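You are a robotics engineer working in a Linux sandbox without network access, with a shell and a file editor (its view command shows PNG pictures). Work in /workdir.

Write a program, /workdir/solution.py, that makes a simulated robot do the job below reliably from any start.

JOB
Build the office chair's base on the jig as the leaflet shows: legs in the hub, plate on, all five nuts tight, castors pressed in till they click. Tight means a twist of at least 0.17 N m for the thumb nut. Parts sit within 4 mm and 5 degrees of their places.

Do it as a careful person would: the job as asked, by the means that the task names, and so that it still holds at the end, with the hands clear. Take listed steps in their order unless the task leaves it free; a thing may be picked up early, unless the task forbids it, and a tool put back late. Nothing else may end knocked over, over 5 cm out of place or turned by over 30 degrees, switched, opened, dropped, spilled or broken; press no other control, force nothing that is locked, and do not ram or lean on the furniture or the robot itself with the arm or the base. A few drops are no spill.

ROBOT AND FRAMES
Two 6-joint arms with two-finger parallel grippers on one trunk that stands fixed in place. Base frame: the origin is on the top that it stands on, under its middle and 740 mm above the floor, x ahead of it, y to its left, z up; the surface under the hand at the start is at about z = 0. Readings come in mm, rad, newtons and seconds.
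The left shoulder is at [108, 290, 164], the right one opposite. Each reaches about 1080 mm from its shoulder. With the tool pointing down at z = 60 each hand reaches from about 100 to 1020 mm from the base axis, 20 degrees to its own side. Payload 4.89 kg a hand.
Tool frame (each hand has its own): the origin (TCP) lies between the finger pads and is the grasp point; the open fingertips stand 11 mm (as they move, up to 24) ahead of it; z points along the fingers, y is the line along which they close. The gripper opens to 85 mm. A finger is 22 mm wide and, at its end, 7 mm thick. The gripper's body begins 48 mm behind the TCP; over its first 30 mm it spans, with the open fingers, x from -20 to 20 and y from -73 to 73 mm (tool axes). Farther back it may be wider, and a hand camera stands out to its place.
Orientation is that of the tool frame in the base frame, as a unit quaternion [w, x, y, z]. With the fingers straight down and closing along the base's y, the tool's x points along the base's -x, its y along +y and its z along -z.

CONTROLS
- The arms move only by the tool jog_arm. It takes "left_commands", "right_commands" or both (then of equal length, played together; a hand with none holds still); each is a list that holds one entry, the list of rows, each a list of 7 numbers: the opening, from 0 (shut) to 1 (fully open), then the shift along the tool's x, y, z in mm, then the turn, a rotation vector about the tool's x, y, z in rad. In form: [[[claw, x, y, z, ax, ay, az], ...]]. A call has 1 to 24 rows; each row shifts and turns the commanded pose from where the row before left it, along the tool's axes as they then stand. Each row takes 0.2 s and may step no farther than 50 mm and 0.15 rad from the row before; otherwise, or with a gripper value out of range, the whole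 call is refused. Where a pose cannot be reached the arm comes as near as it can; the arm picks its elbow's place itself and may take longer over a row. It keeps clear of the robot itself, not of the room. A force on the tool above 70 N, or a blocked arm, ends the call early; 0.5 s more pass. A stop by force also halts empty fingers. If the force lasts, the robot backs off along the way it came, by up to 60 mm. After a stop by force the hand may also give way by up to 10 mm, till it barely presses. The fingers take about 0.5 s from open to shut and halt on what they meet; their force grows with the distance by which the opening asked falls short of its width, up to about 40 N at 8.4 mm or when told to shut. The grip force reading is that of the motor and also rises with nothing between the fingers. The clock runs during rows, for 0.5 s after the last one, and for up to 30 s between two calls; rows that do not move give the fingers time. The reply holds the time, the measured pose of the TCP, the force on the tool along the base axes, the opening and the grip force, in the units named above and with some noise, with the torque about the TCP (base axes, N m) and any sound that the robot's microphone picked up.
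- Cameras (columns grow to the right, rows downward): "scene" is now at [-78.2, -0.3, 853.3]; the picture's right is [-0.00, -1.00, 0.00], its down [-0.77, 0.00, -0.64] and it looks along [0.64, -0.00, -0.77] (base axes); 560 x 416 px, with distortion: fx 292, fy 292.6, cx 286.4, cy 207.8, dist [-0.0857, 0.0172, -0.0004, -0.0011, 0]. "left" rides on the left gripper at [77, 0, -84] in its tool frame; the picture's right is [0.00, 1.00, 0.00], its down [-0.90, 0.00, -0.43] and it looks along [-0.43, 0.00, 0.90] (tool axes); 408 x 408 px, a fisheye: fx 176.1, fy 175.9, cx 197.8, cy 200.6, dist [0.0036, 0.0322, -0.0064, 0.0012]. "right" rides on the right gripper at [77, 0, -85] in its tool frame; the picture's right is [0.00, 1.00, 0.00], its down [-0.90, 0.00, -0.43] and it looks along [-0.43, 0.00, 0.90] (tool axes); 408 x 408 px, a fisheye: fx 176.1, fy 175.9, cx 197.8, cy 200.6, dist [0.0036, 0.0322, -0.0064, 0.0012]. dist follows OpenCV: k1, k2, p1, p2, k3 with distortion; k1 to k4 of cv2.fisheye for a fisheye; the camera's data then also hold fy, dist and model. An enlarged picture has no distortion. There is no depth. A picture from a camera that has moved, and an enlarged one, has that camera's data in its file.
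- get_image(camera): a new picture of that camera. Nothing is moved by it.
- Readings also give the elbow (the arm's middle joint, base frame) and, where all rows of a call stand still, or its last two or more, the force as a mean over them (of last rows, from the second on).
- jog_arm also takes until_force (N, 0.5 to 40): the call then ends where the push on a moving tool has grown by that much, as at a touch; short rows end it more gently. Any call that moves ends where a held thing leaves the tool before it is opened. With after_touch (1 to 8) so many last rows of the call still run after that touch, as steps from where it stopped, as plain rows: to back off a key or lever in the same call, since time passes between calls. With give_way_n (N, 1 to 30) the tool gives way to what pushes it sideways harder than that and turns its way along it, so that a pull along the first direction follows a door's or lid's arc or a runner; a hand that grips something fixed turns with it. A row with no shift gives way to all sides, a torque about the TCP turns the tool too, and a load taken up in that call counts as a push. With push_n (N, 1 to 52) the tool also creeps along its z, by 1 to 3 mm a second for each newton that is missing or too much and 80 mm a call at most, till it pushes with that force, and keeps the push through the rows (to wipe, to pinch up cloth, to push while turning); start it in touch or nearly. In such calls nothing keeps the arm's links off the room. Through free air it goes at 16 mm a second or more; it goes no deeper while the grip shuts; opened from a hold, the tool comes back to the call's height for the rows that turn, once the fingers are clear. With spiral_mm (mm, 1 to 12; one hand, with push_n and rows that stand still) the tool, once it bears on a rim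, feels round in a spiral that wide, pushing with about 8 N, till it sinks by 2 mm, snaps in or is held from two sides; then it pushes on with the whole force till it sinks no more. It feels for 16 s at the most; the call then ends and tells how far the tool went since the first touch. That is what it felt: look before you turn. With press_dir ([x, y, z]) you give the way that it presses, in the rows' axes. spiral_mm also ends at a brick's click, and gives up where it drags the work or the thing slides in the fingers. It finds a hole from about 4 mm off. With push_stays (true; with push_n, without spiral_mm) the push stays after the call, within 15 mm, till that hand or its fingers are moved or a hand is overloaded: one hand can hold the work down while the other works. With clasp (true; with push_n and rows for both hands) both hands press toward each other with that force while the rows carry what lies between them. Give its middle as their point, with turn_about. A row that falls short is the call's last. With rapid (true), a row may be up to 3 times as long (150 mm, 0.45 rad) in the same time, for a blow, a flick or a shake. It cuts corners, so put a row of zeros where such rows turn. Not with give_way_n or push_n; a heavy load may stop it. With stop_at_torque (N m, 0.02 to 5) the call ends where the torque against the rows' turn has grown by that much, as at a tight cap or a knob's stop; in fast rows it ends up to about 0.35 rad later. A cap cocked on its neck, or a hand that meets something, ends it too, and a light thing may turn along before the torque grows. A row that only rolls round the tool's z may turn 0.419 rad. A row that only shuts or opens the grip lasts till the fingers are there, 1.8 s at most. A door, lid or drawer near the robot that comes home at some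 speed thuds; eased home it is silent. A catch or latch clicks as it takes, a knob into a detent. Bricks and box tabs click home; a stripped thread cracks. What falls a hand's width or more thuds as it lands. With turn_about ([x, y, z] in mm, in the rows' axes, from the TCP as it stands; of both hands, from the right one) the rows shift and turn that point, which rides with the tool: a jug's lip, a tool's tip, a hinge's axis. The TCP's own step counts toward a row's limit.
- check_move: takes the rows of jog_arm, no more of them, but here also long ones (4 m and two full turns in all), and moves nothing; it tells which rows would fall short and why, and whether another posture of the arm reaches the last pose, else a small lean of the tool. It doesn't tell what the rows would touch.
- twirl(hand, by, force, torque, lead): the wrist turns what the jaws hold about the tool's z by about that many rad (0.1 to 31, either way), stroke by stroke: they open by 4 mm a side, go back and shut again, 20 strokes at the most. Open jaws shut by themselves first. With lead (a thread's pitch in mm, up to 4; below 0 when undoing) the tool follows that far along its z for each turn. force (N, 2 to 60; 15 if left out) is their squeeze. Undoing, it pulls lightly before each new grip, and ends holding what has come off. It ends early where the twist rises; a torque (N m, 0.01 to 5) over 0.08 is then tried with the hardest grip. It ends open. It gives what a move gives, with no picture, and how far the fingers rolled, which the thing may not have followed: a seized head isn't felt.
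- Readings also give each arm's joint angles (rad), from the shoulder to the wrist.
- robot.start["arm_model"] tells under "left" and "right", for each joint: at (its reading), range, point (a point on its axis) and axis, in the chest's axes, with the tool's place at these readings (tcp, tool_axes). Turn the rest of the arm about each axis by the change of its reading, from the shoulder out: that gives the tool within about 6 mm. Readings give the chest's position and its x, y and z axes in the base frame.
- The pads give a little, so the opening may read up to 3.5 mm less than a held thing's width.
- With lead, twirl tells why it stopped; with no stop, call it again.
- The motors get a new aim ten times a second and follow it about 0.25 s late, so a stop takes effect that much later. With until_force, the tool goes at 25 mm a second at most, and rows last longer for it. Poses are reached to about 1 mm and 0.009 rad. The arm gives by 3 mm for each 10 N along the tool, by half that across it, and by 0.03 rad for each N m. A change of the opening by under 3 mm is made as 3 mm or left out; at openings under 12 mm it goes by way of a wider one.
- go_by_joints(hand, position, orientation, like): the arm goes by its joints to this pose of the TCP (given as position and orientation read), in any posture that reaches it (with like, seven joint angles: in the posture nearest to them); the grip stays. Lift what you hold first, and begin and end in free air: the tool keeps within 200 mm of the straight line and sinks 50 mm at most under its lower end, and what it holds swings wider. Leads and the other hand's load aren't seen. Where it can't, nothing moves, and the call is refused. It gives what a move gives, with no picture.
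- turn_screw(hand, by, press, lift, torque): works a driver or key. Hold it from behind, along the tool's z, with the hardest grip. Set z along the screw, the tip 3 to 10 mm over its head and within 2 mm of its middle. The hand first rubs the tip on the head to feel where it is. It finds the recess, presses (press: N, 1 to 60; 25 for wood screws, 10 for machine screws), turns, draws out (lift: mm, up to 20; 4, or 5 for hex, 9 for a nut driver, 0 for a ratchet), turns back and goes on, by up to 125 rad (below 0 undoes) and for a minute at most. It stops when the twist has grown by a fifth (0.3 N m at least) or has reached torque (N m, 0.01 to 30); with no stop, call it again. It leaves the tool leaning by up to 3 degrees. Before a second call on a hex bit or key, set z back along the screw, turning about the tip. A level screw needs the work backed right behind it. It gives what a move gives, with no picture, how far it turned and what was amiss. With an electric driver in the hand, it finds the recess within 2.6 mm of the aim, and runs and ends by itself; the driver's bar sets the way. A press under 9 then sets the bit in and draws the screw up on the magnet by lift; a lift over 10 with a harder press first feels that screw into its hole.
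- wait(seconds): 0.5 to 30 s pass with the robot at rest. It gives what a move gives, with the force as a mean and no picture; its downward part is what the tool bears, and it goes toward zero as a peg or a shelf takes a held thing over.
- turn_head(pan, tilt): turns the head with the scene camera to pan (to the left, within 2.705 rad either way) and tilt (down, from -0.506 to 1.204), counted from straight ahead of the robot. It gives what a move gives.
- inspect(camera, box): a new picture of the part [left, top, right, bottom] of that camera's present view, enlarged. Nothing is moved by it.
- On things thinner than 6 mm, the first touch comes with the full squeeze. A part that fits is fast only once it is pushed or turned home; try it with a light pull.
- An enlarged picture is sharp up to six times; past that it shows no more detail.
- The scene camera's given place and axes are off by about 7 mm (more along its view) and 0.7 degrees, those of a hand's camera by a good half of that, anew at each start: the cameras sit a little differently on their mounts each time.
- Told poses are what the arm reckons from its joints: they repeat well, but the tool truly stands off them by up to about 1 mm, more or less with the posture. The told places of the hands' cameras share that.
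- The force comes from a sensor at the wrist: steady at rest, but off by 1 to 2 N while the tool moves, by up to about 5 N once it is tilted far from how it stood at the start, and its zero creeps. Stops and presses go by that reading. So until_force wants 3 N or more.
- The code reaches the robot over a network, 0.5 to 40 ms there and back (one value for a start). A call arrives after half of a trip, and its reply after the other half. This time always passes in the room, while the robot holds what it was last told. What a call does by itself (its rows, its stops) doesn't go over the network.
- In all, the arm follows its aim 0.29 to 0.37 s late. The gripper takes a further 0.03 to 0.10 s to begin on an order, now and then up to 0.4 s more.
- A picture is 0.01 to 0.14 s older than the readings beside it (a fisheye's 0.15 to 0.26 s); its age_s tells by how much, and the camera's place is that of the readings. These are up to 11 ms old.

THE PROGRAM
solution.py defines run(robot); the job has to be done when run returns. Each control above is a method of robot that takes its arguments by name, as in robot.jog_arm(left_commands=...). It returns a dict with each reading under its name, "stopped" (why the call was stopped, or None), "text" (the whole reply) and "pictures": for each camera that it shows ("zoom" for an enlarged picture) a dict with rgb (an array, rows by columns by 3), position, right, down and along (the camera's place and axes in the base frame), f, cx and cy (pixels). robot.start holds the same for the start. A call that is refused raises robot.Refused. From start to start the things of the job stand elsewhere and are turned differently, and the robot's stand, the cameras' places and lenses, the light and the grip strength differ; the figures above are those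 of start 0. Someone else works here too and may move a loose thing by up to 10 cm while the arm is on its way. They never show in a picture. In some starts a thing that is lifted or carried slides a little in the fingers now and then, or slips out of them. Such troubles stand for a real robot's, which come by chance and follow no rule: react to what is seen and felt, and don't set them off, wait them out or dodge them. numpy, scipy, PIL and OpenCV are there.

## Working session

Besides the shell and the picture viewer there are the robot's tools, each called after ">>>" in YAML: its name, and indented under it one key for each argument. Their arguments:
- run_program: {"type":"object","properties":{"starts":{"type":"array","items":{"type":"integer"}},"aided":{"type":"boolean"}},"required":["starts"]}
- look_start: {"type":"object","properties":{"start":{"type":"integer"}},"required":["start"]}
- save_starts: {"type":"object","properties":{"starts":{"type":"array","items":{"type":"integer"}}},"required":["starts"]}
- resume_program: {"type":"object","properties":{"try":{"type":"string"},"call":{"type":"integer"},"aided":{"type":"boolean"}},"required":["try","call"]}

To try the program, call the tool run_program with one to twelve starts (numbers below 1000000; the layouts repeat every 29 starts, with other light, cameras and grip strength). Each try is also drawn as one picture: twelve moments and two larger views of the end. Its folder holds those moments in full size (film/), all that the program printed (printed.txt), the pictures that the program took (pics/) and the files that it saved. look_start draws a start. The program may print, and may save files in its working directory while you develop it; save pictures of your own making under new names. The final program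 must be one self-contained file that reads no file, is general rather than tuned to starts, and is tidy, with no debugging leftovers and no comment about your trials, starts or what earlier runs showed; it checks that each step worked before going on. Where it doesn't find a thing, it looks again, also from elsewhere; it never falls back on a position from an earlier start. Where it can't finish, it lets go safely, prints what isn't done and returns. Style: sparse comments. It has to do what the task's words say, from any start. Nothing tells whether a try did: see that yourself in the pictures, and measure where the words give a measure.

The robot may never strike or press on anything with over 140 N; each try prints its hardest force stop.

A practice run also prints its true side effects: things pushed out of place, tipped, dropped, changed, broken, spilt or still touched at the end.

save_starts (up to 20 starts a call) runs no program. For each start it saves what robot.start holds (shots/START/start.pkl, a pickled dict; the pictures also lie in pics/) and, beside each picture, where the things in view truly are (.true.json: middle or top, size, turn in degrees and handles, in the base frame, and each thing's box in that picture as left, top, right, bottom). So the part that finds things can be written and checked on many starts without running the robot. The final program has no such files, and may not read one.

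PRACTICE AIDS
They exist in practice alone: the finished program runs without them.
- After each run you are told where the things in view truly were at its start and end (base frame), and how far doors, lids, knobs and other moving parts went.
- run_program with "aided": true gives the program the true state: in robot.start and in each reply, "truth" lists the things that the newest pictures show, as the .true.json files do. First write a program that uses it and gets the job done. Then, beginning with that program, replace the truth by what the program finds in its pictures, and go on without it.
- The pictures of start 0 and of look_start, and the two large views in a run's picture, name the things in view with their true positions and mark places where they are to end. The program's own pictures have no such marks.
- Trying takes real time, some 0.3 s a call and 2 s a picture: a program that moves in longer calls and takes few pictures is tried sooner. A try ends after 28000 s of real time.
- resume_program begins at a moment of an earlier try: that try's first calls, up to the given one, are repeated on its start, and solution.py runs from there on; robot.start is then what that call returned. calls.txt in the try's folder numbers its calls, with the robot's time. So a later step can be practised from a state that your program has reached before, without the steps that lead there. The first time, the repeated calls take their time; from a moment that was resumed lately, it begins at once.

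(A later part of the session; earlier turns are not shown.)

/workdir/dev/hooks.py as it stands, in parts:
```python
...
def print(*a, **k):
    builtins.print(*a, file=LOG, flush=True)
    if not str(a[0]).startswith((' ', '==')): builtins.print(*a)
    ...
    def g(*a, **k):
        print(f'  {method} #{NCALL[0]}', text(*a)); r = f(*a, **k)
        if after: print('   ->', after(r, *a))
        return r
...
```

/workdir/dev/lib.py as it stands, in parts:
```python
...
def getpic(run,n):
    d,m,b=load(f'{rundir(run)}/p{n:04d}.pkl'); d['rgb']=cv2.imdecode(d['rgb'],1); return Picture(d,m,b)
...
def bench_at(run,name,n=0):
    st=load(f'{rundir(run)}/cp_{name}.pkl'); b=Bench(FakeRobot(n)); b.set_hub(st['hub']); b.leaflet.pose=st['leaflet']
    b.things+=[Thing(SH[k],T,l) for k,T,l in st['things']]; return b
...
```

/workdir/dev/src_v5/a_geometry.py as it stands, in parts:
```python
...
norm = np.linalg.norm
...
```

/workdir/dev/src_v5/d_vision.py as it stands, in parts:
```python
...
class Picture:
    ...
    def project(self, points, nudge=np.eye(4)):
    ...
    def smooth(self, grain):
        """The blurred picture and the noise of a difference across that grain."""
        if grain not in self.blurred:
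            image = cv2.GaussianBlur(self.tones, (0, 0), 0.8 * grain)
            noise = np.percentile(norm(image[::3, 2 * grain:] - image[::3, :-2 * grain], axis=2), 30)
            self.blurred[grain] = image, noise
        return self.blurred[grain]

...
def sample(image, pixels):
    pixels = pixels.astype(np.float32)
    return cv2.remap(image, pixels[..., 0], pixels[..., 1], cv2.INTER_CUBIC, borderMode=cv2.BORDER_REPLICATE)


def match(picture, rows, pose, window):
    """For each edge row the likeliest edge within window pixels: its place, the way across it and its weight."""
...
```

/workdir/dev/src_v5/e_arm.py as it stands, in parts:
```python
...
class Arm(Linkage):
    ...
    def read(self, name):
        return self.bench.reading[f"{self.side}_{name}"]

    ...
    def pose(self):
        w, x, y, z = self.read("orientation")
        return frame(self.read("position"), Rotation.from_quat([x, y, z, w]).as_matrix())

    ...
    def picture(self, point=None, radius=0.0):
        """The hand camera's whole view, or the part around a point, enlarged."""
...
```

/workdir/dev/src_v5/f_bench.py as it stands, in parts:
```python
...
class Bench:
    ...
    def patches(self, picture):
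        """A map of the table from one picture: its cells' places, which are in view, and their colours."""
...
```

```bash
cd /workdir/dev; cat src/c_models.py src/d_vision.py; cat lib.py hooks.py
```

```text
# ---------------------------------------------------------------- the parts and the bench

FIFTHS = [turn("z", 72 * k) for k in range(5)]
HUB_TOP = 62.0
STUD = turn("z", 36) @ shift(57.3)
SOCKET = shift(253.1, 0, 20.7)
AXLE = np.array([20.0, 0.0, 35.0])


def leg_shape():
    """In the hub's frame, as mounted along x."""
    shape = Shape(5)
    cuts = [(38.8, 18.5, 0, -39), (75.8, 12, 0, -39), (93.3, 24, 1.9, -29.4), (240.8, 17.75, 13.3, -5.1)]
    for pair in zip(cuts, cuts[1:]):
        shape.solid(np.vstack([box([x], [-half, half], [top, foot]) for x, half, top, foot in pair]))
    socket = SOCKET[:3, 3]
    shape.solid(drum(socket, "z", 17.8, (-25, 0)))
    shape.ring(socket, "z", 17.8)
    shape.ring(socket, "z", 5.6, bright=1)
    shape.tube(socket - (0, 0, 20), socket, 17.8)
    shape.line((38.8, -18.5, 0), (38.8, 18.5, 0))

    def deck(x, y):
        return x, y, np.interp(x, (93.3, 240.8), (1.9, 13.3))

    for side in (-1, 1):
        shape.line(*[(x, side * half, top) for x, half, top, _ in cuts])
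        shape.line(*[(x, side * half, foot) for x, half, _, foot in cuts])
        shape.line((38.8, side * 18.5, 0), (38.8, side * 18.5, -39))
        shape.line(deck(98.2, side * 15), deck(228.3, side * 15), bright=(0, side, 0))
        for near in 98.2 + 33.08 * np.arange(4):
            far = near + 30.88
            shape.line(deck(near, side * 2), deck(near, side * 13), bright=(-1, 0, 0))
            shape.line(deck(far, side * 2), deck(far, side * 13), bright=(1, 0, 0))
    return shape


def plate_shape():
    shape = Shape(5)
    shape.solid(drum((0, 0, 0), "z", 74, (0, 3), 30)).solid(drum((0, 0, 0), "z", 28, (3, 17)))
    shape.ring((0, 0, 3), "z", 74)
    shape.ring((0, 0, 17), "z", 28)
    shape.ring((0, 0, 17), "z", 25)
    for fifth in FIFTHS:
        shape.ring(carry(fifth @ STUD, (0, 0, 3)), "z", 3.5)
    return shape


def nut_shape():
    shape = Shape(2)
    shape.solid(drum((0, 0, 0), "z", 11.6, (9.5, 21))).solid(drum((0, 0, 0), "z", 6.7, (0, 9.5)))
    angles = np.arange(33) * 360 / 32
    lobes = circle((0, 0, 0), "z", 11.75 + 0.55 * np.cos(np.radians(8 * angles))[:, None], angles)[0]
    for height in (9.5, 21):
        shape.line(*(lobes + (0, 0, height)))
    shape.ring((0, 0, 0), "z", 6.7)
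    shape.tube((0, 0, 0), (0, 0, 9.5), 6.7)
    return shape


def castor_shape():
    """From the collar's seat, z toward the wheels and y along their axle."""
    shape = Shape(3)
    hood = circle(AXLE, "y", 28.5, np.linspace(93, 242, 7))[0]
    for side in (-1, 1):
        across = np.array([0, side, 0])
        shape.solid(np.vstack([drum(AXLE, "y", 25, (12 * side, 17 * side), 20), drum(AXLE, "y", 23.2, (7.4 * side, 24 * side), 20)]))
        shape.ring(AXLE + 24 * across, "y", 23.3, bright=-1)
        shape.ring(AXLE + 24 * across, "y", 17.6, bright=1)
        shape.ring(AXLE + 22 * across, "y", 28.5, (93, 242))
        shape.ring(AXLE + 7.4 * across, "y", 23.1, (-80, 80))
        shape.tube(AXLE + 9.5 * across, AXLE + 21.5 * across, 24.8)
    shape.solid(np.vstack([hood + (0, 22, 0), hood - (0, 22, 0)]))
    shape.tube(AXLE - (0, 22, 0), AXLE + (0, 22, 0), 28.5, arc=(hood[[0, -1]].mean(0) - AXLE) / 28.5)
    for end in (*hood[[0, -1]], *circle(AXLE, "y", 26, (93, 242))[0]):
        shape.line(end - (0, 22, 0), end + (0, 22, 0))
    shape.solid(drum((0, 0, 0), "z", 5.5, (-22, 0), 10)).solid(drum((0, 0, 0), "z", 8.4, (0, 33), 10))
    shape.tube((0, 0, -19), (0, 0, 0), 5.5)
    shape.tube((0, 0, 2), (0, 0, 26), 8.3)
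    for height, radius in ((-22, 3.8), (2, 8.3)):
        shape.ring((0, 0, height), "z", radius)
    return shape


def hub_shape():
    """From the middle of its top."""
    shape = Shape(4)
    shape.solid(drum((0, 0, 0), "z", 74, (-HUB_TOP, -40), 20))
    shape.solid(np.vstack([carry(fifth, box([38.3], [-19.2, 19.2], [-40, 0])) for fifth in FIFTHS]))
    shape.ring((0, 0, -3.8), "z", 23.1)
    for k, fifth in enumerate(FIFTHS):
        shape.line(*carry(fifth, [(72.8, -13.3, 0), (38.3, -19.2, 0), (38.3, 19.2, 0), (72.8, 13.3, 0)]))
        shape.ring((0, 0, 0), "z", 74, (72 * k + 10.4, 72 * k + 61.6))
        wedge = np.vstack([circle((0, 0, 0), "z", 74, np.linspace(10.4, 61.6, 5))[0],
                           circle((0, 0, 0), "z", 42.8, [26.6, 45.4])[0]])
        shape.solid(carry(fifth, np.vstack([wedge, wedge - (0, 0, 40)])))
        shape.solid(carry(fifth @ STUD, drum((0, 0, 0), "z", 3, (0, 10), 6)))
    return shape


def jig_shape():
    """The board, its five blocks and the strip beside it, from the table under the hub."""
    shape = Shape(12)
    shape.solid(np.vstack([carry(fifth, box([-218], [-150, 150], [0, 12])) for fifth in FIFTHS]))
    for fifth in FIFTHS:
        shape.solid(carry(fifth, box([206, 241], [-20, 20], [12, 47])))
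        shape.line(*carry(fifth, [(-218, -140, 12), (-218, 140, 12)]))
    return shape.solid(box([-223, 156], [316, 354], [0, 28.5]))


def leaflet_shape():
    """The leaflet on its stand, from the middle of its lower edge."""
    shape = Shape(14)
    shape.solid(np.vstack([box([0, -3], [-210, 210], [4]), box([-151, -154], [-210, 210], [263])]))
    shape.solid(box([-190, 0], [-210, 210], [0, 4]))
    shape.line((0, -210, 4), (-151, -210, 263), (-151, 210, 263), (0, 210, 4), (0, -210, 4))
    shape.line((-20, -210, 4), (-190, -210, 4), (-190, 210, 4), (-20, 210, 4))
    for side in (-131, 131):
        shape.solid(np.vstack([box([-180, 0], [side - 1, side + 1], [4]), box([-122], [side - 1, side + 1], [205])]))
        shape.line((-40, side + np.sign(side), 4), (-180, side + np.sign(side), 4))
    return shape


LEG, PLATE, NUT, CASTOR = leg_shape(), plate_shape(), nut_shape(), castor_shape()
HUB, JIG, LEAFLET = hub_shape(), jig_shape(), leaflet_shape()
ROOM = Shape().solid(box([-2000, 2000], [-2000, 2000], [-100, 0])).solid(box([-2000, 2000], [-900, -630], [0, 2000]))
MAST = Shape().solid(box([-160, 20], [-60, 60], [0, 950]))
PARKED = Shape().solid(box([270, 510], [-480, -235], [365, 700]))


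# ---------------------------------------------------------------- seeing

@dataclass(eq=False)
class Thing:
    shape: Shape
    pose: np.ndarray
    loose: bool = False

    @property
    def centre(self):
        return carry(self.pose, self.shape.centre)

    def hides(self, points, eye, skin=0.5):
        rays = unit(eye - points)
        near = norm(np.cross(self.centre - points, rays), axis=1) < self.shape.radius + abs(skin)
        local = inv(self.pose)
        near[near] = self.shape.hides(carry(local, points[near]), carry(local, eye), skin)
        return near


class Picture:
    def __init__(self, data, mount, balls):
        """mount corrects the camera's told pose; balls (x, y, z, radius) stand for the robot."""
        self.data, self.mount = data, mount
        self.told = frame(data["position"], np.transpose([data["right"], data["down"], data["along"]]))
        self.balls = balls[norm(balls[:, :3] - self.eye, axis=1) > balls[:, 3] + 15]
        self.tones = np.sqrt(data["rgb"].astype(np.float32) / 255)
        self.blurred = {}

    @property
    def eye(self):
        return (self.told @ self.mount)[:3, 3]

    def project(self, points, nudge=np.eye(4)):
        data, pose = self.data, self.told @ self.mount @ nudge
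        x, y, z = np.moveaxis((points - pose[:3, 3]) @ pose[:3, :3], -1, 0)
        if data.get("model") == "fisheye":
            radius = np.hypot(x, y) + 1e-9
            angle = np.arctan2(radius, z)
            gain = angle * np.polyval([*data["dist"][3::-1], 1], np.minimum(angle, 1.6) ** 2) / radius
        else:
            gain = 1 / np.maximum(z, 1e-3)
            if data.get("model"):
                gain *= np.polyval([*data["dist"][1::-1], 1], np.minimum((x * x + y * y) * gain ** 2, 2))
        return np.stack([data["cx"] + data["f"] * gain * x, data["cy"] + data.get("fy", data["f"]) * gain * y], -1)

    def scale(self, point):
        """Pixels to the millimetre."""
        return self.data["f"] / norm(point - self.eye)

    def frames(self, pixels):
        inside = np.all((pixels > 4) & (pixels < np.array(self.tones.shape[1::-1]) - 5), axis=-1)
        if self.data.get("model") == "fisheye":
            inside &= norm(pixels - (self.data["cx"], self.data["cy"]), axis=-1) < 0.46 * len(self.tones)
        return inside

    def shows(self, points, scenery=(), skin=0.5):
        shown = self.frames(self.project(points))
        rays, toward = points[shown] - self.eye, self.balls[:, :3] - self.eye
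        depth = np.clip(unit(rays) @ toward.T, 0, norm(rays, axis=1)[:, None])
        miss = (toward ** 2).sum(1) - 2 * depth * (unit(rays) @ toward.T) + depth ** 2
        shown[shown] = np.all(miss > (self.balls[:, 3] + 2) ** 2, axis=1)
        for thing in scenery:
            shown[shown] = ~thing.hides(points[shown], self.eye, skin)
        return shown

    def smooth(self, grain):
        """The blurred picture and the noise of a difference across that grain."""
        if grain not in self.blurred:
            image = cv2.GaussianBlur(self.tones, (0, 0), 0.8 * grain)
            noise = np.percentile(norm(image[::3, 2 * grain:] - image[::3, :-2 * grain], axis=2), 30)
            self.blurred[grain] = image, noise
        return self.blurred[grain]

    def edges(self, shape, pose, scenery):
        """The shape's edge rows that this picture should show, in the shape's frame."""
        rows = shape.outline(carry(inv(pose), self.eye))
        return rows[self.shows(carry(pose, rows[:, :3]), scenery)]

    def trace(self, rows, pose):
        """Pixels of edge rows, the direction across each, and whether that is known to be the lighter side."""
        pixels = self.project(carry(pose, rows[:, :3]))
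        along = unit(self.project(carry(pose, rows[:, :3] + 0.1 * rows[:, 3:6])) - pixels)
        across = along[:, ::-1] * (-1, 1)
        lighter = ((self.project(carry(pose, rows[:, :3] + 0.1 * rows[:, 6:])) - pixels) * across).sum(1)
        return pixels, across * np.where(lighter < 0, -1, 1)[:, None], np.any(rows[:, 6:], axis=1)


def sample(image, pixels):
    pixels = pixels.astype(np.float32)
    return cv2.remap(image, pixels[..., 0], pixels[..., 1], cv2.INTER_CUBIC, borderMode=cv2.BORDER_REPLICATE)


def match(picture, rows, pose, window):
    """For each edge row the likeliest edge within window pixels: its place, the way across it and its weight."""
    pixels, across, sided = picture.trace(rows, pose)
    grain = max(1, round(window / 5))
    image, noise = picture.smooth(grain)
    steps = np.arange(-window - grain, window + 1.1 * grain, grain / 4)
    probes = pixels[:, None] + steps[:, None] * across[:, None]
    profile = np.mean([sample(image, probes + k * grain * across[:, None, ::-1] * (-1, 1)) for k in (-2, -1, 0, 1, 2)], axis=0)
    change, steps = profile[:, 8:] - profile[:, :-8], steps[5:-5]
    strength = norm(change, axis=2) * ((change.sum(2) > 0) | ~sided[:, None])
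    before, middle, after = strength[:, :-2], strength[:, 1:-1], strength[:, 2:]
    peaks = (middle - 1.5 * noise - 0.005).clip(0) * (middle >= before) * (middle > after)
    best = np.arange(len(rows)), np.argmax(np.sqrt(peaks) * np.exp(-(steps / window) ** 2), axis=1)
    vertex = (before - after)[best] / np.minimum(2 * (before - 2 * middle + after)[best], -1e-6)
    offset = steps[best[1]] + grain / 4 * vertex.clip(-1, 1)
    return pixels + offset[:, None] * across, across, (peaks[best] / 0.03).clip(0, 1)


Fit = namedtuple("Fit", "pose share evidence")


def likeliest(fits):
    return max(fits, key=lambda found: found.evidence)


def fit(shape, pose, pictures, slack, windows=(5, 3, 1.5, 0.8), scenery=(), pivot=None, mount_slack=None):
    """Lays the shape's edges onto the pictures; gives the pose and how well the edges are met.

    slack is how far the pose may be off about the pivot (mm and degrees). With mount_slack the pictures' mount
    is corrected as well.
    """
    pivot = shift(*carry(pose, shape.centre)) if pivot is None else pivot
    slack = np.r_[slack, [] if mount_slack is None else mount_slack]
    slack = np.where(np.arange(len(slack)) % 6 < 3, slack, np.radians(slack))
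    numbers, start = np.zeros(len(slack)), inv(pivot) @ pose

    def misses(numbers):
        now = pivot @ twist(numbers[:6] * slack[:6]) @ start
        nudge = np.eye(4) if mount_slack is None else twist(numbers[6:] * slack[6:])
        return np.concatenate([((picture.project(carry(now, rows[:, :3]), nudge) - found) * across).sum(1)
                               for picture, rows, found, across, _, _ in views])

    for window in windows:
        views = []
        for picture in pictures:
            rows = picture.edges(shape, pose, scenery)
            if len(rows) >= 12:
                scale = picture.scale(pivot[:3, 3])
                width = max(2.0, window * scale)
                views.append((picture, rows, *match(picture, rows, pose, width),
                              np.tile([width, 0.3 + 0.15 * scale, min(1.0, 30 / len(rows))], (len(rows), 1))))
        if not views:
            return Fit(pose, 0.0, -np.inf)
        weights = np.concatenate([view[4] for view in views])
        width, error, share = np.vstack([view[5] for view in views]).T
        for _ in range(3):
            miss = misses(numbers)
            slopes = np.transpose([(misses(numbers + 1e-3 * step) - miss) / 1e-3 for step in np.eye(len(slack))])
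            trust = weights * share / error ** 2 / (1 + (3 * miss / width) ** 2)
            numbers -= np.linalg.solve(slopes.T * trust @ slopes + np.eye(len(slack)), slopes.T * trust @ miss + numbers)
        pose = pivot @ twist(numbers[:6] * slack[:6]) @ start
        if mount_slack is not None:
            for picture in pictures:
                picture.mount = picture.mount @ twist(numbers[6:] * slack[6:])
            miss, numbers[6:] = misses(np.r_[numbers[:6], np.zeros(6)]), 0
        else:
            miss = misses(numbers)
    met = np.sqrt(weights) * (abs(miss) < 2 * error)
    return Fit(pose, float(met.mean()), float((met - 0.45).sum() - (numbers ** 2).sum()))


def search(shape, poses, pictures, span, step, scenery=(), count=4):
    """The best few of these poses, each tried at level offsets of up to span."""
    ticks = np.arange(-span, span + step / 2, step)
    offsets = box(ticks, ticks, [0])
    scores, counts = np.zeros((len(poses), len(offsets))), np.zeros((len(poses), len(offsets)))
    ways = circle((0, 0, 0), "z", 1, np.arange(16) * 22.5)[1][:, :2].astype(np.float32)
    for picture in pictures:
        reach = max(1, round(0.7 * step * picture.scale(carry(poses[0], shape.centre))))
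        image, noise = picture.smooth(max(1, reach // 3))
        slope = np.stack([cv2.Sobel(image.sum(2), cv2.CV_32F, *order) for order in ((1, 0), (0, 1))], -1) * max(1, reach // 3) / 7
        size = norm(slope, axis=2, keepdims=True) + 1e-6
        answer = np.sqrt(((size - 2 * noise - 0.005) / 0.1).clip(0, 1)) * (slope @ ways.T / size).clip(0) ** 8
        answer = cv2.dilate(answer, cv2.getStructuringElement(cv2.MORPH_ELLIPSE, (2 * reach + 1,) * 2))
        answer = np.dstack([answer, np.maximum(answer, np.roll(answer, 8, axis=2))]) - 0.7 * answer.mean(2, keepdims=True)
        for k, pose in enumerate(poses):
            rows = picture.edges(shape, pose, scenery) if span < shape.radius / 2 else shape.outline(carry(inv(pose), picture.eye))
            rows = rows[::1 + len(rows) // 150]
            _, across, sided = picture.trace(rows, pose)
            pixels = picture.project(carry(pose, rows[:, :3]) + offsets[:, None]).round()
            inside = picture.frames(pixels)
            u, v = np.moveaxis((pixels * inside[..., None]).astype(int), -1, 0)
            scores[k] += (answer[v, u, np.argmax(across @ ways.T, axis=1) + 16 * ~sided] * inside).sum(1)
            counts[k] += inside.sum(1)
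    scores /= counts + 0.2 * counts.max() + 1
    best = []
    for index in np.argsort(-scores, axis=None)[:400]:
        k, j = divmod(index, len(offsets))
        pose = shift(*offsets[j]) @ poses[k]
        if len(best) < count and all(norm(carry(pose, shape.corners) - carry(other, shape.corners), axis=1).max() > 3 * step
                                     for other in best):
            best.append(pose)
    return best
import glob,pickle,sys,time,os
HERE=os.path.dirname(os.path.abspath(__file__))
exec(compile(''.join(open(f).read() for f in sorted(glob.glob(HERE+'/src/[a-z]_*.py'))),'allsrc','exec'))
np.set_printoptions(precision=2,suppress=True,linewidth=190)
sys.path.insert(0,HERE+'/..')
def load(f): return pickle.load(open(f,'rb'))
def overlay(pic,items,sc=1.0,gam=0.7,crop=None):
    im=(255*(pic.data['rgb']/255.)**gam).astype('uint8'); im=cv2.resize(im,None,fx=sc,fy=sc,interpolation=cv2.INTER_CUBIC)
    for sh,T in items:
        for u,v in (pic.project(carry(T,pic.edges(sh,T,())[:,:3]))+.5)*sc-.5: cv2.circle(im,(int(round(u*8)),int(round(v*8))),6,(0,255,0),-1,cv2.LINE_AA,3)
    return im if crop is None else im[crop[1]:crop[3],crop[0]:crop[2]]
def sheet(ims,cols,out=HERE+'/../pics/m.png'):
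    w=max(i.shape[1] for i in ims); h=max(i.shape[0] for i in ims); W=np.zeros((h*((len(ims)+cols-1)//cols),w*cols,3),'uint8')
    for k,i in enumerate(ims): W[k//cols*h:k//cols*h+i.shape[0],k%cols*w:k%cols*w+i.shape[1]]=i
    cv2.imwrite(out,W[...,::-1])
def told(s,h):
    q=s[h+'_orientation']; return frame(s[h+'_position'],Rotation.from_quat([*q[1:],q[0]]).as_matrix())
def jq(s,h): return np.delete(s[h+'_joint angles'],2)[None]
def robot_balls(s):
    out=[]
    for h in('left','right'):
        b=hand_balls(s[h+'_gripper_width']); out+=[Linkage(h).balls(jq(s,h))[0],np.c_[carry(told(s,h),b[:,:3]),b[:,3]]]
    return np.vstack(out)
def true_things(n):
    import json; out={}
    for c in ('scene','left','right'):
        for t in json.load(open(f'{HERE}/../shots/{n}/pics/000_{c}.true.json'))['things']: out[(t['name'],tuple(t['centre']))]=t
    return [out[k] for k in sorted(out)]
def true_hub(n):
    L=[t['centre'] for t in true_things(n) if t['name']=='base leg']; return np.array([min(l[0] for l in L)+195,L[0][1]+401,62])
class FakeRobot:
    def __init__(s,n): s.start=load(f'{HERE}/../shots/{n}/start.pkl')
def rundir(run): return glob.glob(f'{HERE}/../runs/{run[0]:03d}_start{run[1]}' if isinstance(run,tuple) else f'{HERE}/../runs/{run:03d}_*')[0]
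def getpic(run,n):
    d,m,b=load(f'{rundir(run)}/p{n:04d}.pkl'); d['rgb']=cv2.imdecode(d['rgb'],1); return Picture(d,m,b)
SH={'leg':LEG,'plate':PLATE,'nut':NUT,'castor':CASTOR}
def bench_at(run,name,n=0):
    st=load(f'{rundir(run)}/cp_{name}.pkl'); b=Bench(FakeRobot(n)); b.set_hub(st['hub']); b.leaflet.pose=st['leaflet']
    b.things+=[Thing(SH[k],T,l) for k,T,l in st['things']]; return b
def show(T): return f"{T[:3,3]} ypr {Rotation.from_matrix(T[:3,:3]).as_euler('ZYX', degrees=True)}"
def maskim(b,p):
    cells,seen,col=b.patches(p); im=255*(sample(p.data['rgb'],p.project(cells))/255)**.7*np.where(seen,1,.4)[...,None]
    for k,c in((NUTS,(255,0,255)),(PLATES,(255,255,0)),(CASTORS,(0,255,255))): im[col[k]]=im[col[k]]*.6+np.array(c)*.4
    return im.astype('uint8')[::-1,::-1]
def true_bench(n):
    b=Bench(FakeRobot(n)); b.set_hub(shift(*true_hub(n))); b.leaflet.pose=load(HERE+'/leaflets.pkl')[n]
    for t in true_things(n):
        c=shift(*t['centre'])@turn('z',t['yaw'])
        if 'leg' in t['name']: sh,T=LEG,shift(t['centre'][0],t['centre'][1]-151,53.3)@turn('z',90)@turn('y',9.7)
        elif 'plate' in t['name']: sh,T=PLATE,c@turn('z',-18)@shift(z=-8.5)
        elif 'nut' in t['name']: sh,T=NUT,c@shift(z=-10.5)
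        else: sh=CASTOR; T=c@(turn('x',90) if t['tilt']>60 else turn('y',t['tilt']))@shift(*-CASTOR.centre)
        b.things.append(Thing(sh,T,True))
    return b
def nm(t): return KINDS[t.shape].name if t.shape in KINDS else {ROOM:'room',JIG:'jig',HUB:'hub',LEAFLET:'leaflet',MAST:'mast'}[t.shape]
def why(arm,shape,poses,things,top=3):
    out=[]
    for P in poses:
      for g in GRASPS[shape]:
        T=P@g.pose
        if 180-lean(T)>78: continue
        M=np.array([shift(z=up)@T@shift(z=-back) for back,up in ((0,0),(BACK,0),(0,BACK),(BACK/2,0),(0,BACK/2))])
        q,ok=arm.solve(M)
        if not ok.all(): continue
        out.append((arm.clearance(M,g.width+PLAY,things,most=20.).min(),M,g,q))
    out.sort(key=lambda o:-o[0]); print('  ',arm.side,len(out),'reachable')
    for c,M,g,q in out[:top]:
        res=[]
        for t in things:
            A=arm.balls(q); Hn=placed(M,hand_balls(g.width+PLAY))
            ga=gap(A.reshape(-1,4),[t]).reshape(A.shape[:2]); gh=gap(Hn.reshape(-1,4),[t]).reshape(Hn.shape[:2])
            if ga.min()<6: res.append((nm(t),'arm',round(ga.min()),tuple(map(int,np.unravel_index(ga.argmin(),ga.shape)))))
            if gh.min()<3: res.append((nm(t),'hand',round(gh.min()),tuple(map(int,np.unravel_index(gh.argmin(),gh.shape)))))
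        print('     ',round(c,1),'w',g.width,'z',M[0][:3,2],'q',q[0],res)


# ---- dev hooks
import pickle, time, base64, zlib, sys, traceback
np.set_printoptions(precision=1, suppress=True, linewidth=220)
import builtins, warnings
warnings.simplefilter('ignore')
LOG = open('log.txt', 'w')
def print(*a, **k):
    builtins.print(*a, file=LOG, flush=True)
    if not str(a[0]).startswith((' ', '==')): builtins.print(*a)
_call = Bench.call
NCALL = [0]
VERBOSE = [False]
DEG = np.array([1, 1, 1, 57.3, 57.3, 57.3])
T0 = time.time()
def call(self, control, **a):
    try: r = _call(self, control, **a)
    finally: NCALL[0] += 1
    if r.get('stopped') or r.get('heard') or 'push_n' in a or control == 'twirl' or VERBOSE[0] and control not in ('inspect', 'get_image'):
        side = 'left' if ('left_commands' in a or a.get('hand') == 'left' or a.get('camera') == 'left') else 'right'
        extra = [l[:150] for l in r['text'].split('\n') if not l.startswith(('left_', 'right_', 'chest', 'head', 'time:', 'truth', 'left joints allow', 'right joints allow'))]
        extra = [l.replace('the force on the tool changed by as much as was asked', 'TOUCH').split('; the commanded')[0] for l in extra]
        g = self.reading
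        print(f"    #{NCALL[0]} t={r['time']} {control} {({k: v for k, v in a.items() if 'commands' not in k and k != 'press_dir'})} p={g[side+'_position']} F={g[side+'_ft_force']} w={g[side+'_gripper_width']} g={g[side+'_grasp_force']} {extra}")
    return r
Bench.call = call
_pic = Picture.__init__
def pinit(self, data, mount, balls):
    _pic(self, data, mount, balls); self.n = NCALL[0]
    d = dict(data); d['rgb'] = cv2.imencode('.jpg', d['rgb'], [cv2.IMWRITE_JPEG_QUALITY, 98])[1]
    pickle.dump((d, mount, balls), open(f'p{NCALL[0]:04d}.pkl', 'wb'))
Picture.__init__ = pinit
NAMES = {LEG: 'leg', PLATE: 'plate', NUT: 'nut', CASTOR: 'castor'}
ALLN = {**NAMES, HUB: 'hub', LEAFLET: 'leaflet', JIG: 'jig'}
def show(T): return f"{T[:3,3]} ypr {Rotation.from_matrix(T[:3,:3]).as_euler('ZYX', degrees=True)}"
def checkpoint(j, label):
    b = j.bench; parts = [t for t in b.things if t.shape in NAMES]
    st = dict(hub=b.hub.pose, leaflet=b.leaflet.pose, home=j.leaflet_home, left=len(j.steps), mounts=[a.mount for a in b.arms], n=NCALL[0],
              lenses={h: (b.lenses[h]['cx'], b.lenses[h]['cy'], b.lenses[h]['f']) for h in ('left', 'right')},
              things=[(NAMES[t.shape], t.pose, t.loose) for t in parts],
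              dislikes=[(a.side, NAMES[s], k, j.dislikes[a, g]) for a in b.arms for s in NAMES for k, g in enumerate(GRASPS[s]) if j.dislikes[a, g]],
              arms=[(a.claw, a.aim, parts.index(a.load) if a.load in parts else None, a.hold) for a in b.arms])
    pickle.dump(st, open(f'cp_{label}.pkl', 'wb'))
def restore(j):
    b = j.bench; st = pickle.loads(zlib.decompress(base64.b64decode(STATE))); NCALL[0] = st['n']; shapes = {v: k for k, v in NAMES.items()}
    b.set_hub(st['hub']); b.leaflet.pose = st['leaflet']; j.leaflet_home = st['home']; del j.steps[:len(j.steps) - st['left']]
    ts = [Thing(shapes[n], T, l) for n, T, l in st['things']]; b.things += ts
    b.lenses = {h: dict(cx=c[0], cy=c[1], f=c[2], rgb=range(408)) for h, c in st['lenses'].items()}
    for side, s, k, v in st['dislikes']: j.dislikes[getattr(b, side), GRASPS[shapes[s]][k]] = v
    for a, m, (claw, aim, load, hold) in zip(b.arms, st['mounts'], st['arms']):
        a.mount, a.claw, a.aim, a.hold = m, claw, aim, hold; a.load = None if load is None else ts[load]
        if a.load: a.grasp = Grasp(inv(hold), a.width, 0)
BENCH = [None]
def near(shape, pose):
    c = carry(pose, shape.centre); ts = [t for t in BENCH[0].reading.get('truth', []) if ALLN.get(shape, '?') in t['name']]
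    if not ts: return ''
    t = min(ts, key=lambda t: norm(t['centre'] - c))
    return f"| est-true {c - t['centre']} yaw {t['yaw']} tilt {t['tilt']}"
_rec = Bench.recognise
def rec(self, kind, point, pictures, scenery):
    t0 = time.time(); r = _rec(self, kind, point, pictures, scenery); pose, share, ev = r
    print('    recognise', kind.name, [p.n for p in pictures], '->', show(pose), f'{share:.2f} {ev:.0f}', near(kind.shape, pose), f'{time.time()-t0:.1f}s'); return r
Bench.recognise = rec
_fit = fit
def fit(shape, pose, pictures, *a, **k):
    r = _fit(shape, pose, pictures, *a, **k); f = sys._getframe(1)
    if f.f_code.co_name == '<listcomp>': f = f.f_back
    who = f.f_code.co_name
    if who in ('fitted', 'study', 'glance', 'measure_hold', 'hover', 'tighten', 'find_leaflet', 'calibrate', 'confirm'):
        step = untwist(inv(pose) @ r.pose) * DEG; step[:3] = carry(r.pose, shape.centre) - carry(pose, shape.centre)
        print('   ', who, ALLN[shape], [p.n for p in pictures], step, f'{r.share:.2f} {r.evidence:.0f}', near(shape, r.pose) if shape in NAMES else show(r.pose) if who != 'hover' else '')
    return r
def logged(cls, method, text=lambda *a: '', after=None):
    f = getattr(cls, method)
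    def g(*a, **k):
        print(f'  {method} #{NCALL[0]}', text(*a)); r = f(*a, **k)
        if after: print('   ->', after(r, *a))
        return r
    setattr(cls, method, g)
def about_move(j):
    m = j.move
    return '' if m is None else f'cost {m.cost:.1f} w {m.grasp.width} g {show(m.grasp.pose)} to {"table" if m.place.base is None else "seat"} {show(m.place.pose)}'
logged(Hands, 'take', lambda j, arm, thing, grasp: f'{arm.side} {name(thing)} at {thing.centre} {about_move(j)}', lambda r, j, arm, *a: f'width {arm.width}')
logged(Hands, 'insert', after=lambda r, j, arm, place: f'depth {untwist(inv(place.pose) @ arm.pose @ arm.hold) * DEG}')
for m in ('set_down', 'press_home', 'tighten', 'slide_leaflet'): logged(Hands, m)
logged(Job, 'lay_down')
logged(Hands, 'look_at', lambda j, p, d: f'{p} {d}')
logged(Job, 'put_aside', lambda j, t: f'{name(t)} {t.centre}')
logged(Job, 'make_room', lambda j, m, *a: f'cost {m.cost:.1f}')
_attempt = Job.attempt
def attempt(self, label, *a):
    checkpoint(self, label.replace(' ', '')); b = self.bench
    print(f'== {label} call {NCALL[0]} t={b.reading["time"]} real {time.time()-T0:.0f} missing', [b.missing(k) for k in KINDS.values()], flush=True)
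    if STOP and label.startswith(STOP): return False
    return _attempt(self, label, *a)
Job.attempt = attempt
_init = Job.__init__
def init(self, robot):
    _init(self, robot); BENCH[0] = self.bench
    if STATE: restore(self)
Job.__init__ = init
STOP = None
```

View /workdir/pics/m.png

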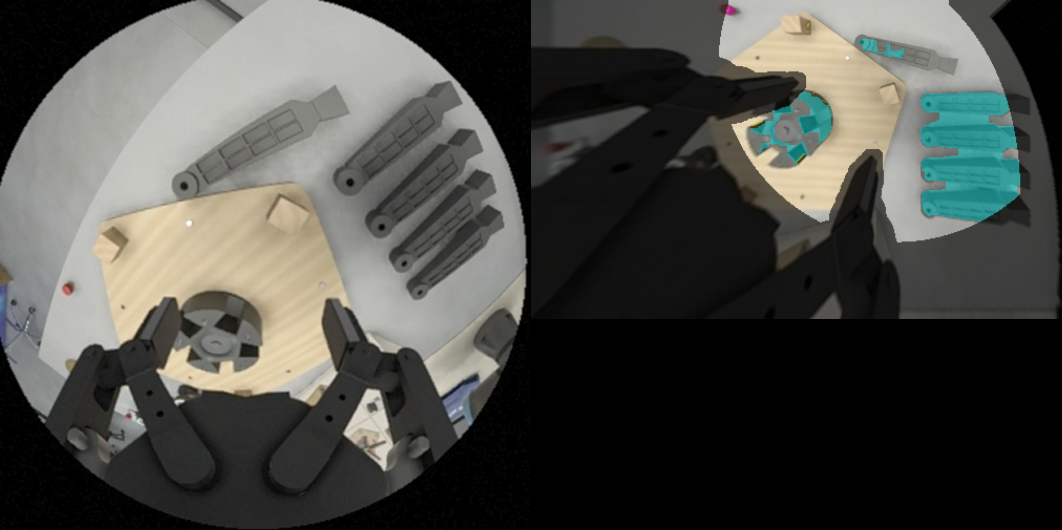

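```bash
cd /workdir/dev; cat t25.py; cat t26.py; grep -n "lost its load" -A14 ../runs/029_start3/log.txt | cut -c1-220 | head -60
```

```text
exec(open('lib.py').read().replace('__file__','"lib.py"'))
ims=[]
for s,n in ((3,87),):
    b=bench_at((29,s),'leg1',s); p=getpic((29,s),n)
    ims+= [overlay(p,[],1.3), cv2.resize(maskim(b,p),None,fx=1.05,fy=1.05)]
    print([(nm(t),t.centre) for t in b.things if t.shape is LEG])
sheet(ims,2)
exec(open('lib.py').read().replace('__file__','"lib.py"'))
import re
res={}
for s in (2,3,6,7,9,10,11,12,13,14,15,16):
    b=bench_at((29,s),'leg1',0); L=open(rundir((29,s))+'/log.txt').read().split('== leg 1')[0]
    ns=[int(x) for x in re.findall(r'look_at #(\d+)',L)]
    files=sorted(int(f[-8:-4]) for f in glob.glob(rundir((29,s))+'/p0*.pkl'))
    for n in ns:
        p=getpic((29,s),min(f for f in files if f>n)); cells,seen,col=b.patches(p)
        for t in b.loose():
            near=seen&(norm(cells-t.centre,axis=2)<2*t.shape.radius); near[near]=t.hides(cells[near],p.eye,1.5); near[near]=p.shows(cells[near],b.around(t))
            k=KINDS[t.shape]
            if near.sum()*CELL**2>k.area*.5:
                ph=t.shape is LEG and t.centre[1]>0
                res.setdefault(k.name+'*'*int(ph),[]).append(col[k][near].mean())
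for k,v in res.items(): print(k,len(v),np.sort(v)[:12],np.median(v),np.max(v))
96:leg 4: the right hand has lost its load
97-  look_at #155 [ 630.9 -396.1    0. ] 300
98-    recognise leg [158] -> [ 630.8 -501.1   56.4] ypr [90.1 10.3 -2.2] 0.92 108 | est-true [0.9 0.7 2.8] yaw 90.0 tilt 10 9.2s
99-    study leg [161, 163] [-0.6  0.1 -1.6  2.2 -0.8  0.1] 0.92 218 | est-true [0.3 0.8 1.2] yaw 90.0 tilt 10
100-    recognise leg [161, 163] -> [ 630.8 -501.5   52.6] ypr [90.2  9.5  0.1] 0.91 215 | est-true [0.3 0.8 1.2] yaw 90.0 tilt 10 9.6s
101-  take #163 right leg at [ 630.3 -350.2   18.2] cost 2.5 w 47.3 g [109.9   0.    0.8] ypr [  0. -10. 180.] to seat [665.   45.8  62. ] ypr [-144.    0.    0.]
102-    glance leg [166] [ 0.1 -0.2  0.1  0.1  0.1 -0. ] 0.91 111 | est-true [0.4 0.6 1.3] yaw 90.0 tilt 10
103-   -> width 47.2
104-  insert #169 
105-    fitted leg [172] [-0.2  0.2  0.1 -0.2  0.5  0. ] 0.81 26 | est-true [-0.3  0.4  2.4] yaw -144.0 tilt 1
106-    hover hub [172] [ 1.8  0.6  0.1 -0.  -0.   0.1] 0.77 8 
107-    #174 t=381.7 jog_arm {'until_force': 5} p=[576.4, -18.7, 62.9] F=[-0.2, 0.0, -3.0] w=47.2 g=46.9 ['stopped in row 19 (right hand): TOUCH']
108-   -> depth [-0.2  0.1  0.4 -0.1 -0.1 -0.2]
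109-    glance leg [177] [ 0.5  0.2 -0.6  0.2  0.1  0. ] 0.94 115 | est-true [0.1 1.3 1.9] yaw -144.0 tilt 0
110-== leg 5 call 177 t=384.8 real 567 missing [0, 0, 0, 0]
```

```bash
cd /workdir/dev; cat > s5.py <<'E'
import re,glob,sys,numpy as np
np.set_printoptions(precision=2,suppress=True,linewidth=200)
R={}
for f in sorted(glob.glob(f'../runs/{sys.argv[1]}_*/log.txt')):
    for l in open(f):
        m=re.match(r'\s+recognise (.*?) \[([\d, ]+)\] -> \[(.*?)\] ypr \[(.*?)\] (\S+) (\S+) (?:\| est-true \[(.*?)\])?',l)
        if m:
            k,p,pos,ypr,sh,ev,err=m.groups(); e=np.linalg.norm(np.array(err.split(),float)) if err else 999
            R.setdefault((k,len(p.split(',')),'real' if e<12 else 'off' if e<45 else 'phantom'),[]).append((float(sh),float(ev)))
for k in sorted(R):
    v=np.array(R[k]); print(k,len(v),'share',np.percentile(v[:,0],[0,2,5,10,25,50,75,90,100]),'ev',np.percentile(v[:,1].clip(-99),[0,5,25,50,75,100]))
E
python3 s5.py 029
cat > t27.py <<'E'
exec(open('lib.py').read().replace('__file__','"lib.py"'))
import re
def rel(b,picture):
    cells,seen,col=b.patches(picture)
    image = sample(picture.smooth(1)[0], picture.project(cells)) ** 2 + 0.01
    bare = seen & (norm(cells[..., :2] - b.hub.pose[:2, 3], axis=2) > 270)
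    return cells,seen,image/np.median(image[bare if bare.sum() > 500 else ...].reshape(-1, 3), axis=0)
ims=[]
for s,n in ((3,87),):
    b=bench_at((29,s),'leg1',s); p=getpic((29,s),n)
    cells,seen,im=rel(b,p); g=im[...,1]
    k=cv2.getStructuringElement(cv2.MORPH_ELLIPSE,(29,29))
    bg=cv2.morphologyEx(np.where(seen,g,0).astype('float32'),cv2.MORPH_CLOSE,k)
    print(g[np.argmin(abs(cells[:,0,0]-824)),np.argmin(abs(cells[0,:,1]+200))-10:][:50:3])
    j=np.argmin(abs(cells[0,:,1]+200)); i=np.argmin(abs(cells[:,0,0]-824)); print(g[i-25:i+25:2,j]); print((g/bg)[i-25:i+25:2,j])
E
python3 t27.py
```

```text
('castor', 1, 'off') 5 share [0.21 0.23 0.27 0.33 0.5  0.6  0.8  0.86 0.9 ] ev [-38. -30.   2.  21.  28.  52.]
('castor', 1, 'phantom') 23 share [0.15 0.17 0.2  0.2  0.23 0.27 0.33 0.53 0.67] ev [-55. -54. -44. -27. -11.  18.]
('castor', 1, 'real') 68 share [0.69 0.71 0.73 0.76 0.8  0.83 0.87 0.91 0.95] ev [ 26.    52.35  72.    84.    91.5  111.  ]
('castor', 2, 'off') 1 share [0.51 0.51 0.51 0.51 0.51 0.51 0.51 0.51 0.51] ev [17. 17. 17. 17. 17. 17.]
('castor', 2, 'real') 100 share [0.52 0.57 0.73 0.77 0.81 0.82 0.84 0.85 0.87] ev [ 15.    67.5  138.5  151.5  161.25 182.  ]
('clamp plate', 1, 'real') 12 share [0.83 0.83 0.84 0.85 0.9  0.92 0.96 0.96 0.97] ev [ 41.    47.6   56.25  90.5   99.   104.  ]
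('clamp plate', 2, 'real') 8 share [0.95 0.95 0.95 0.95 0.96 0.97 0.97 0.98 0.99] ev [211.   213.1  217.75 224.   227.5  230.  ]
('leg', 1, 'off') 1 share [0.81 0.81 0.81 0.81 0.81 0.81 0.81 0.81 0.81] ev [45. 45. 45. 45. 45. 45.]
('leg', 1, 'phantom') 20 share [0.21 0.22 0.23 0.28 0.36 0.51 0.57 0.62 0.71] ev [-24.   -20.2  -13.25   4.    10.    27.  ]
('leg', 1, 'real') 57 share [0.71 0.78 0.81 0.82 0.88 0.92 0.96 0.97 0.98] ev [ 35.   87.8 104.  117.  136.  142. ]
('leg', 2, 'phantom') 75 share [0.45 0.48 0.51 0.56 0.58 0.64 0.66 0.68 0.72] ev [ 0.  10.4 26.5 41.  46.5 54. ]
('leg', 2, 'real') 61 share [0.76 0.81 0.83 0.84 0.87 0.89 0.92 0.94 0.96] ev [170. 175. 195. 208. 220. 254.]
('thumb nut', 1, 'real') 64 share [0.76 0.77 0.8  0.84 0.89 0.91 0.93 0.96 1.  ] ev [ 9. 20. 24. 26. 28. 33.]
('thumb nut', 2, 'phantom') 2 share [0.27 0.27 0.27 0.27 0.28 0.29 0.29 0.3  0.3 ] ev [-27.  -26.9 -26.5 -26.  -25.5 -25. ]
('thumb nut', 2, 'real') 61 share [0.56 0.58 0.62 0.62 0.71 0.76 0.79 0.85 0.94] ev [16. 22. 28. 32. 35. 53.]
[0.79 0.81 0.7  0.63 0.64 0.74 0.74 0.73 0.68 0.49 0.67 0.67 0.77 1.05 1.04 0.91 1.01]
[1.28 1.35 1.29 1.3  1.27 1.25 1.2  1.09 0.96 0.87 0.74 0.77 0.72 0.67 0.77 0.79 0.72 0.92 1.36 1.41 1.48 1.53 1.55 1.58 1.62]
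[0.87 0.94 0.96 0.98 0.96 0.94 0.92 0.84 0.74 0.68 0.58 0.6  0.56 0.52 0.6  0.62 0.55 0.7  0.99 0.98 1.   1.   1.   0.99 0.99]/workdir/dev/t27.py:15: RuntimeWarning: divide by zero encountered in divide
  j=np.argmin(abs(cells[0,:,1]+200)); i=np.argmin(abs(cells[:,0,0]-824)); print(g[i-25:i+25:2,j]); print((g/bg)[i-25:i+25:2,j])
```

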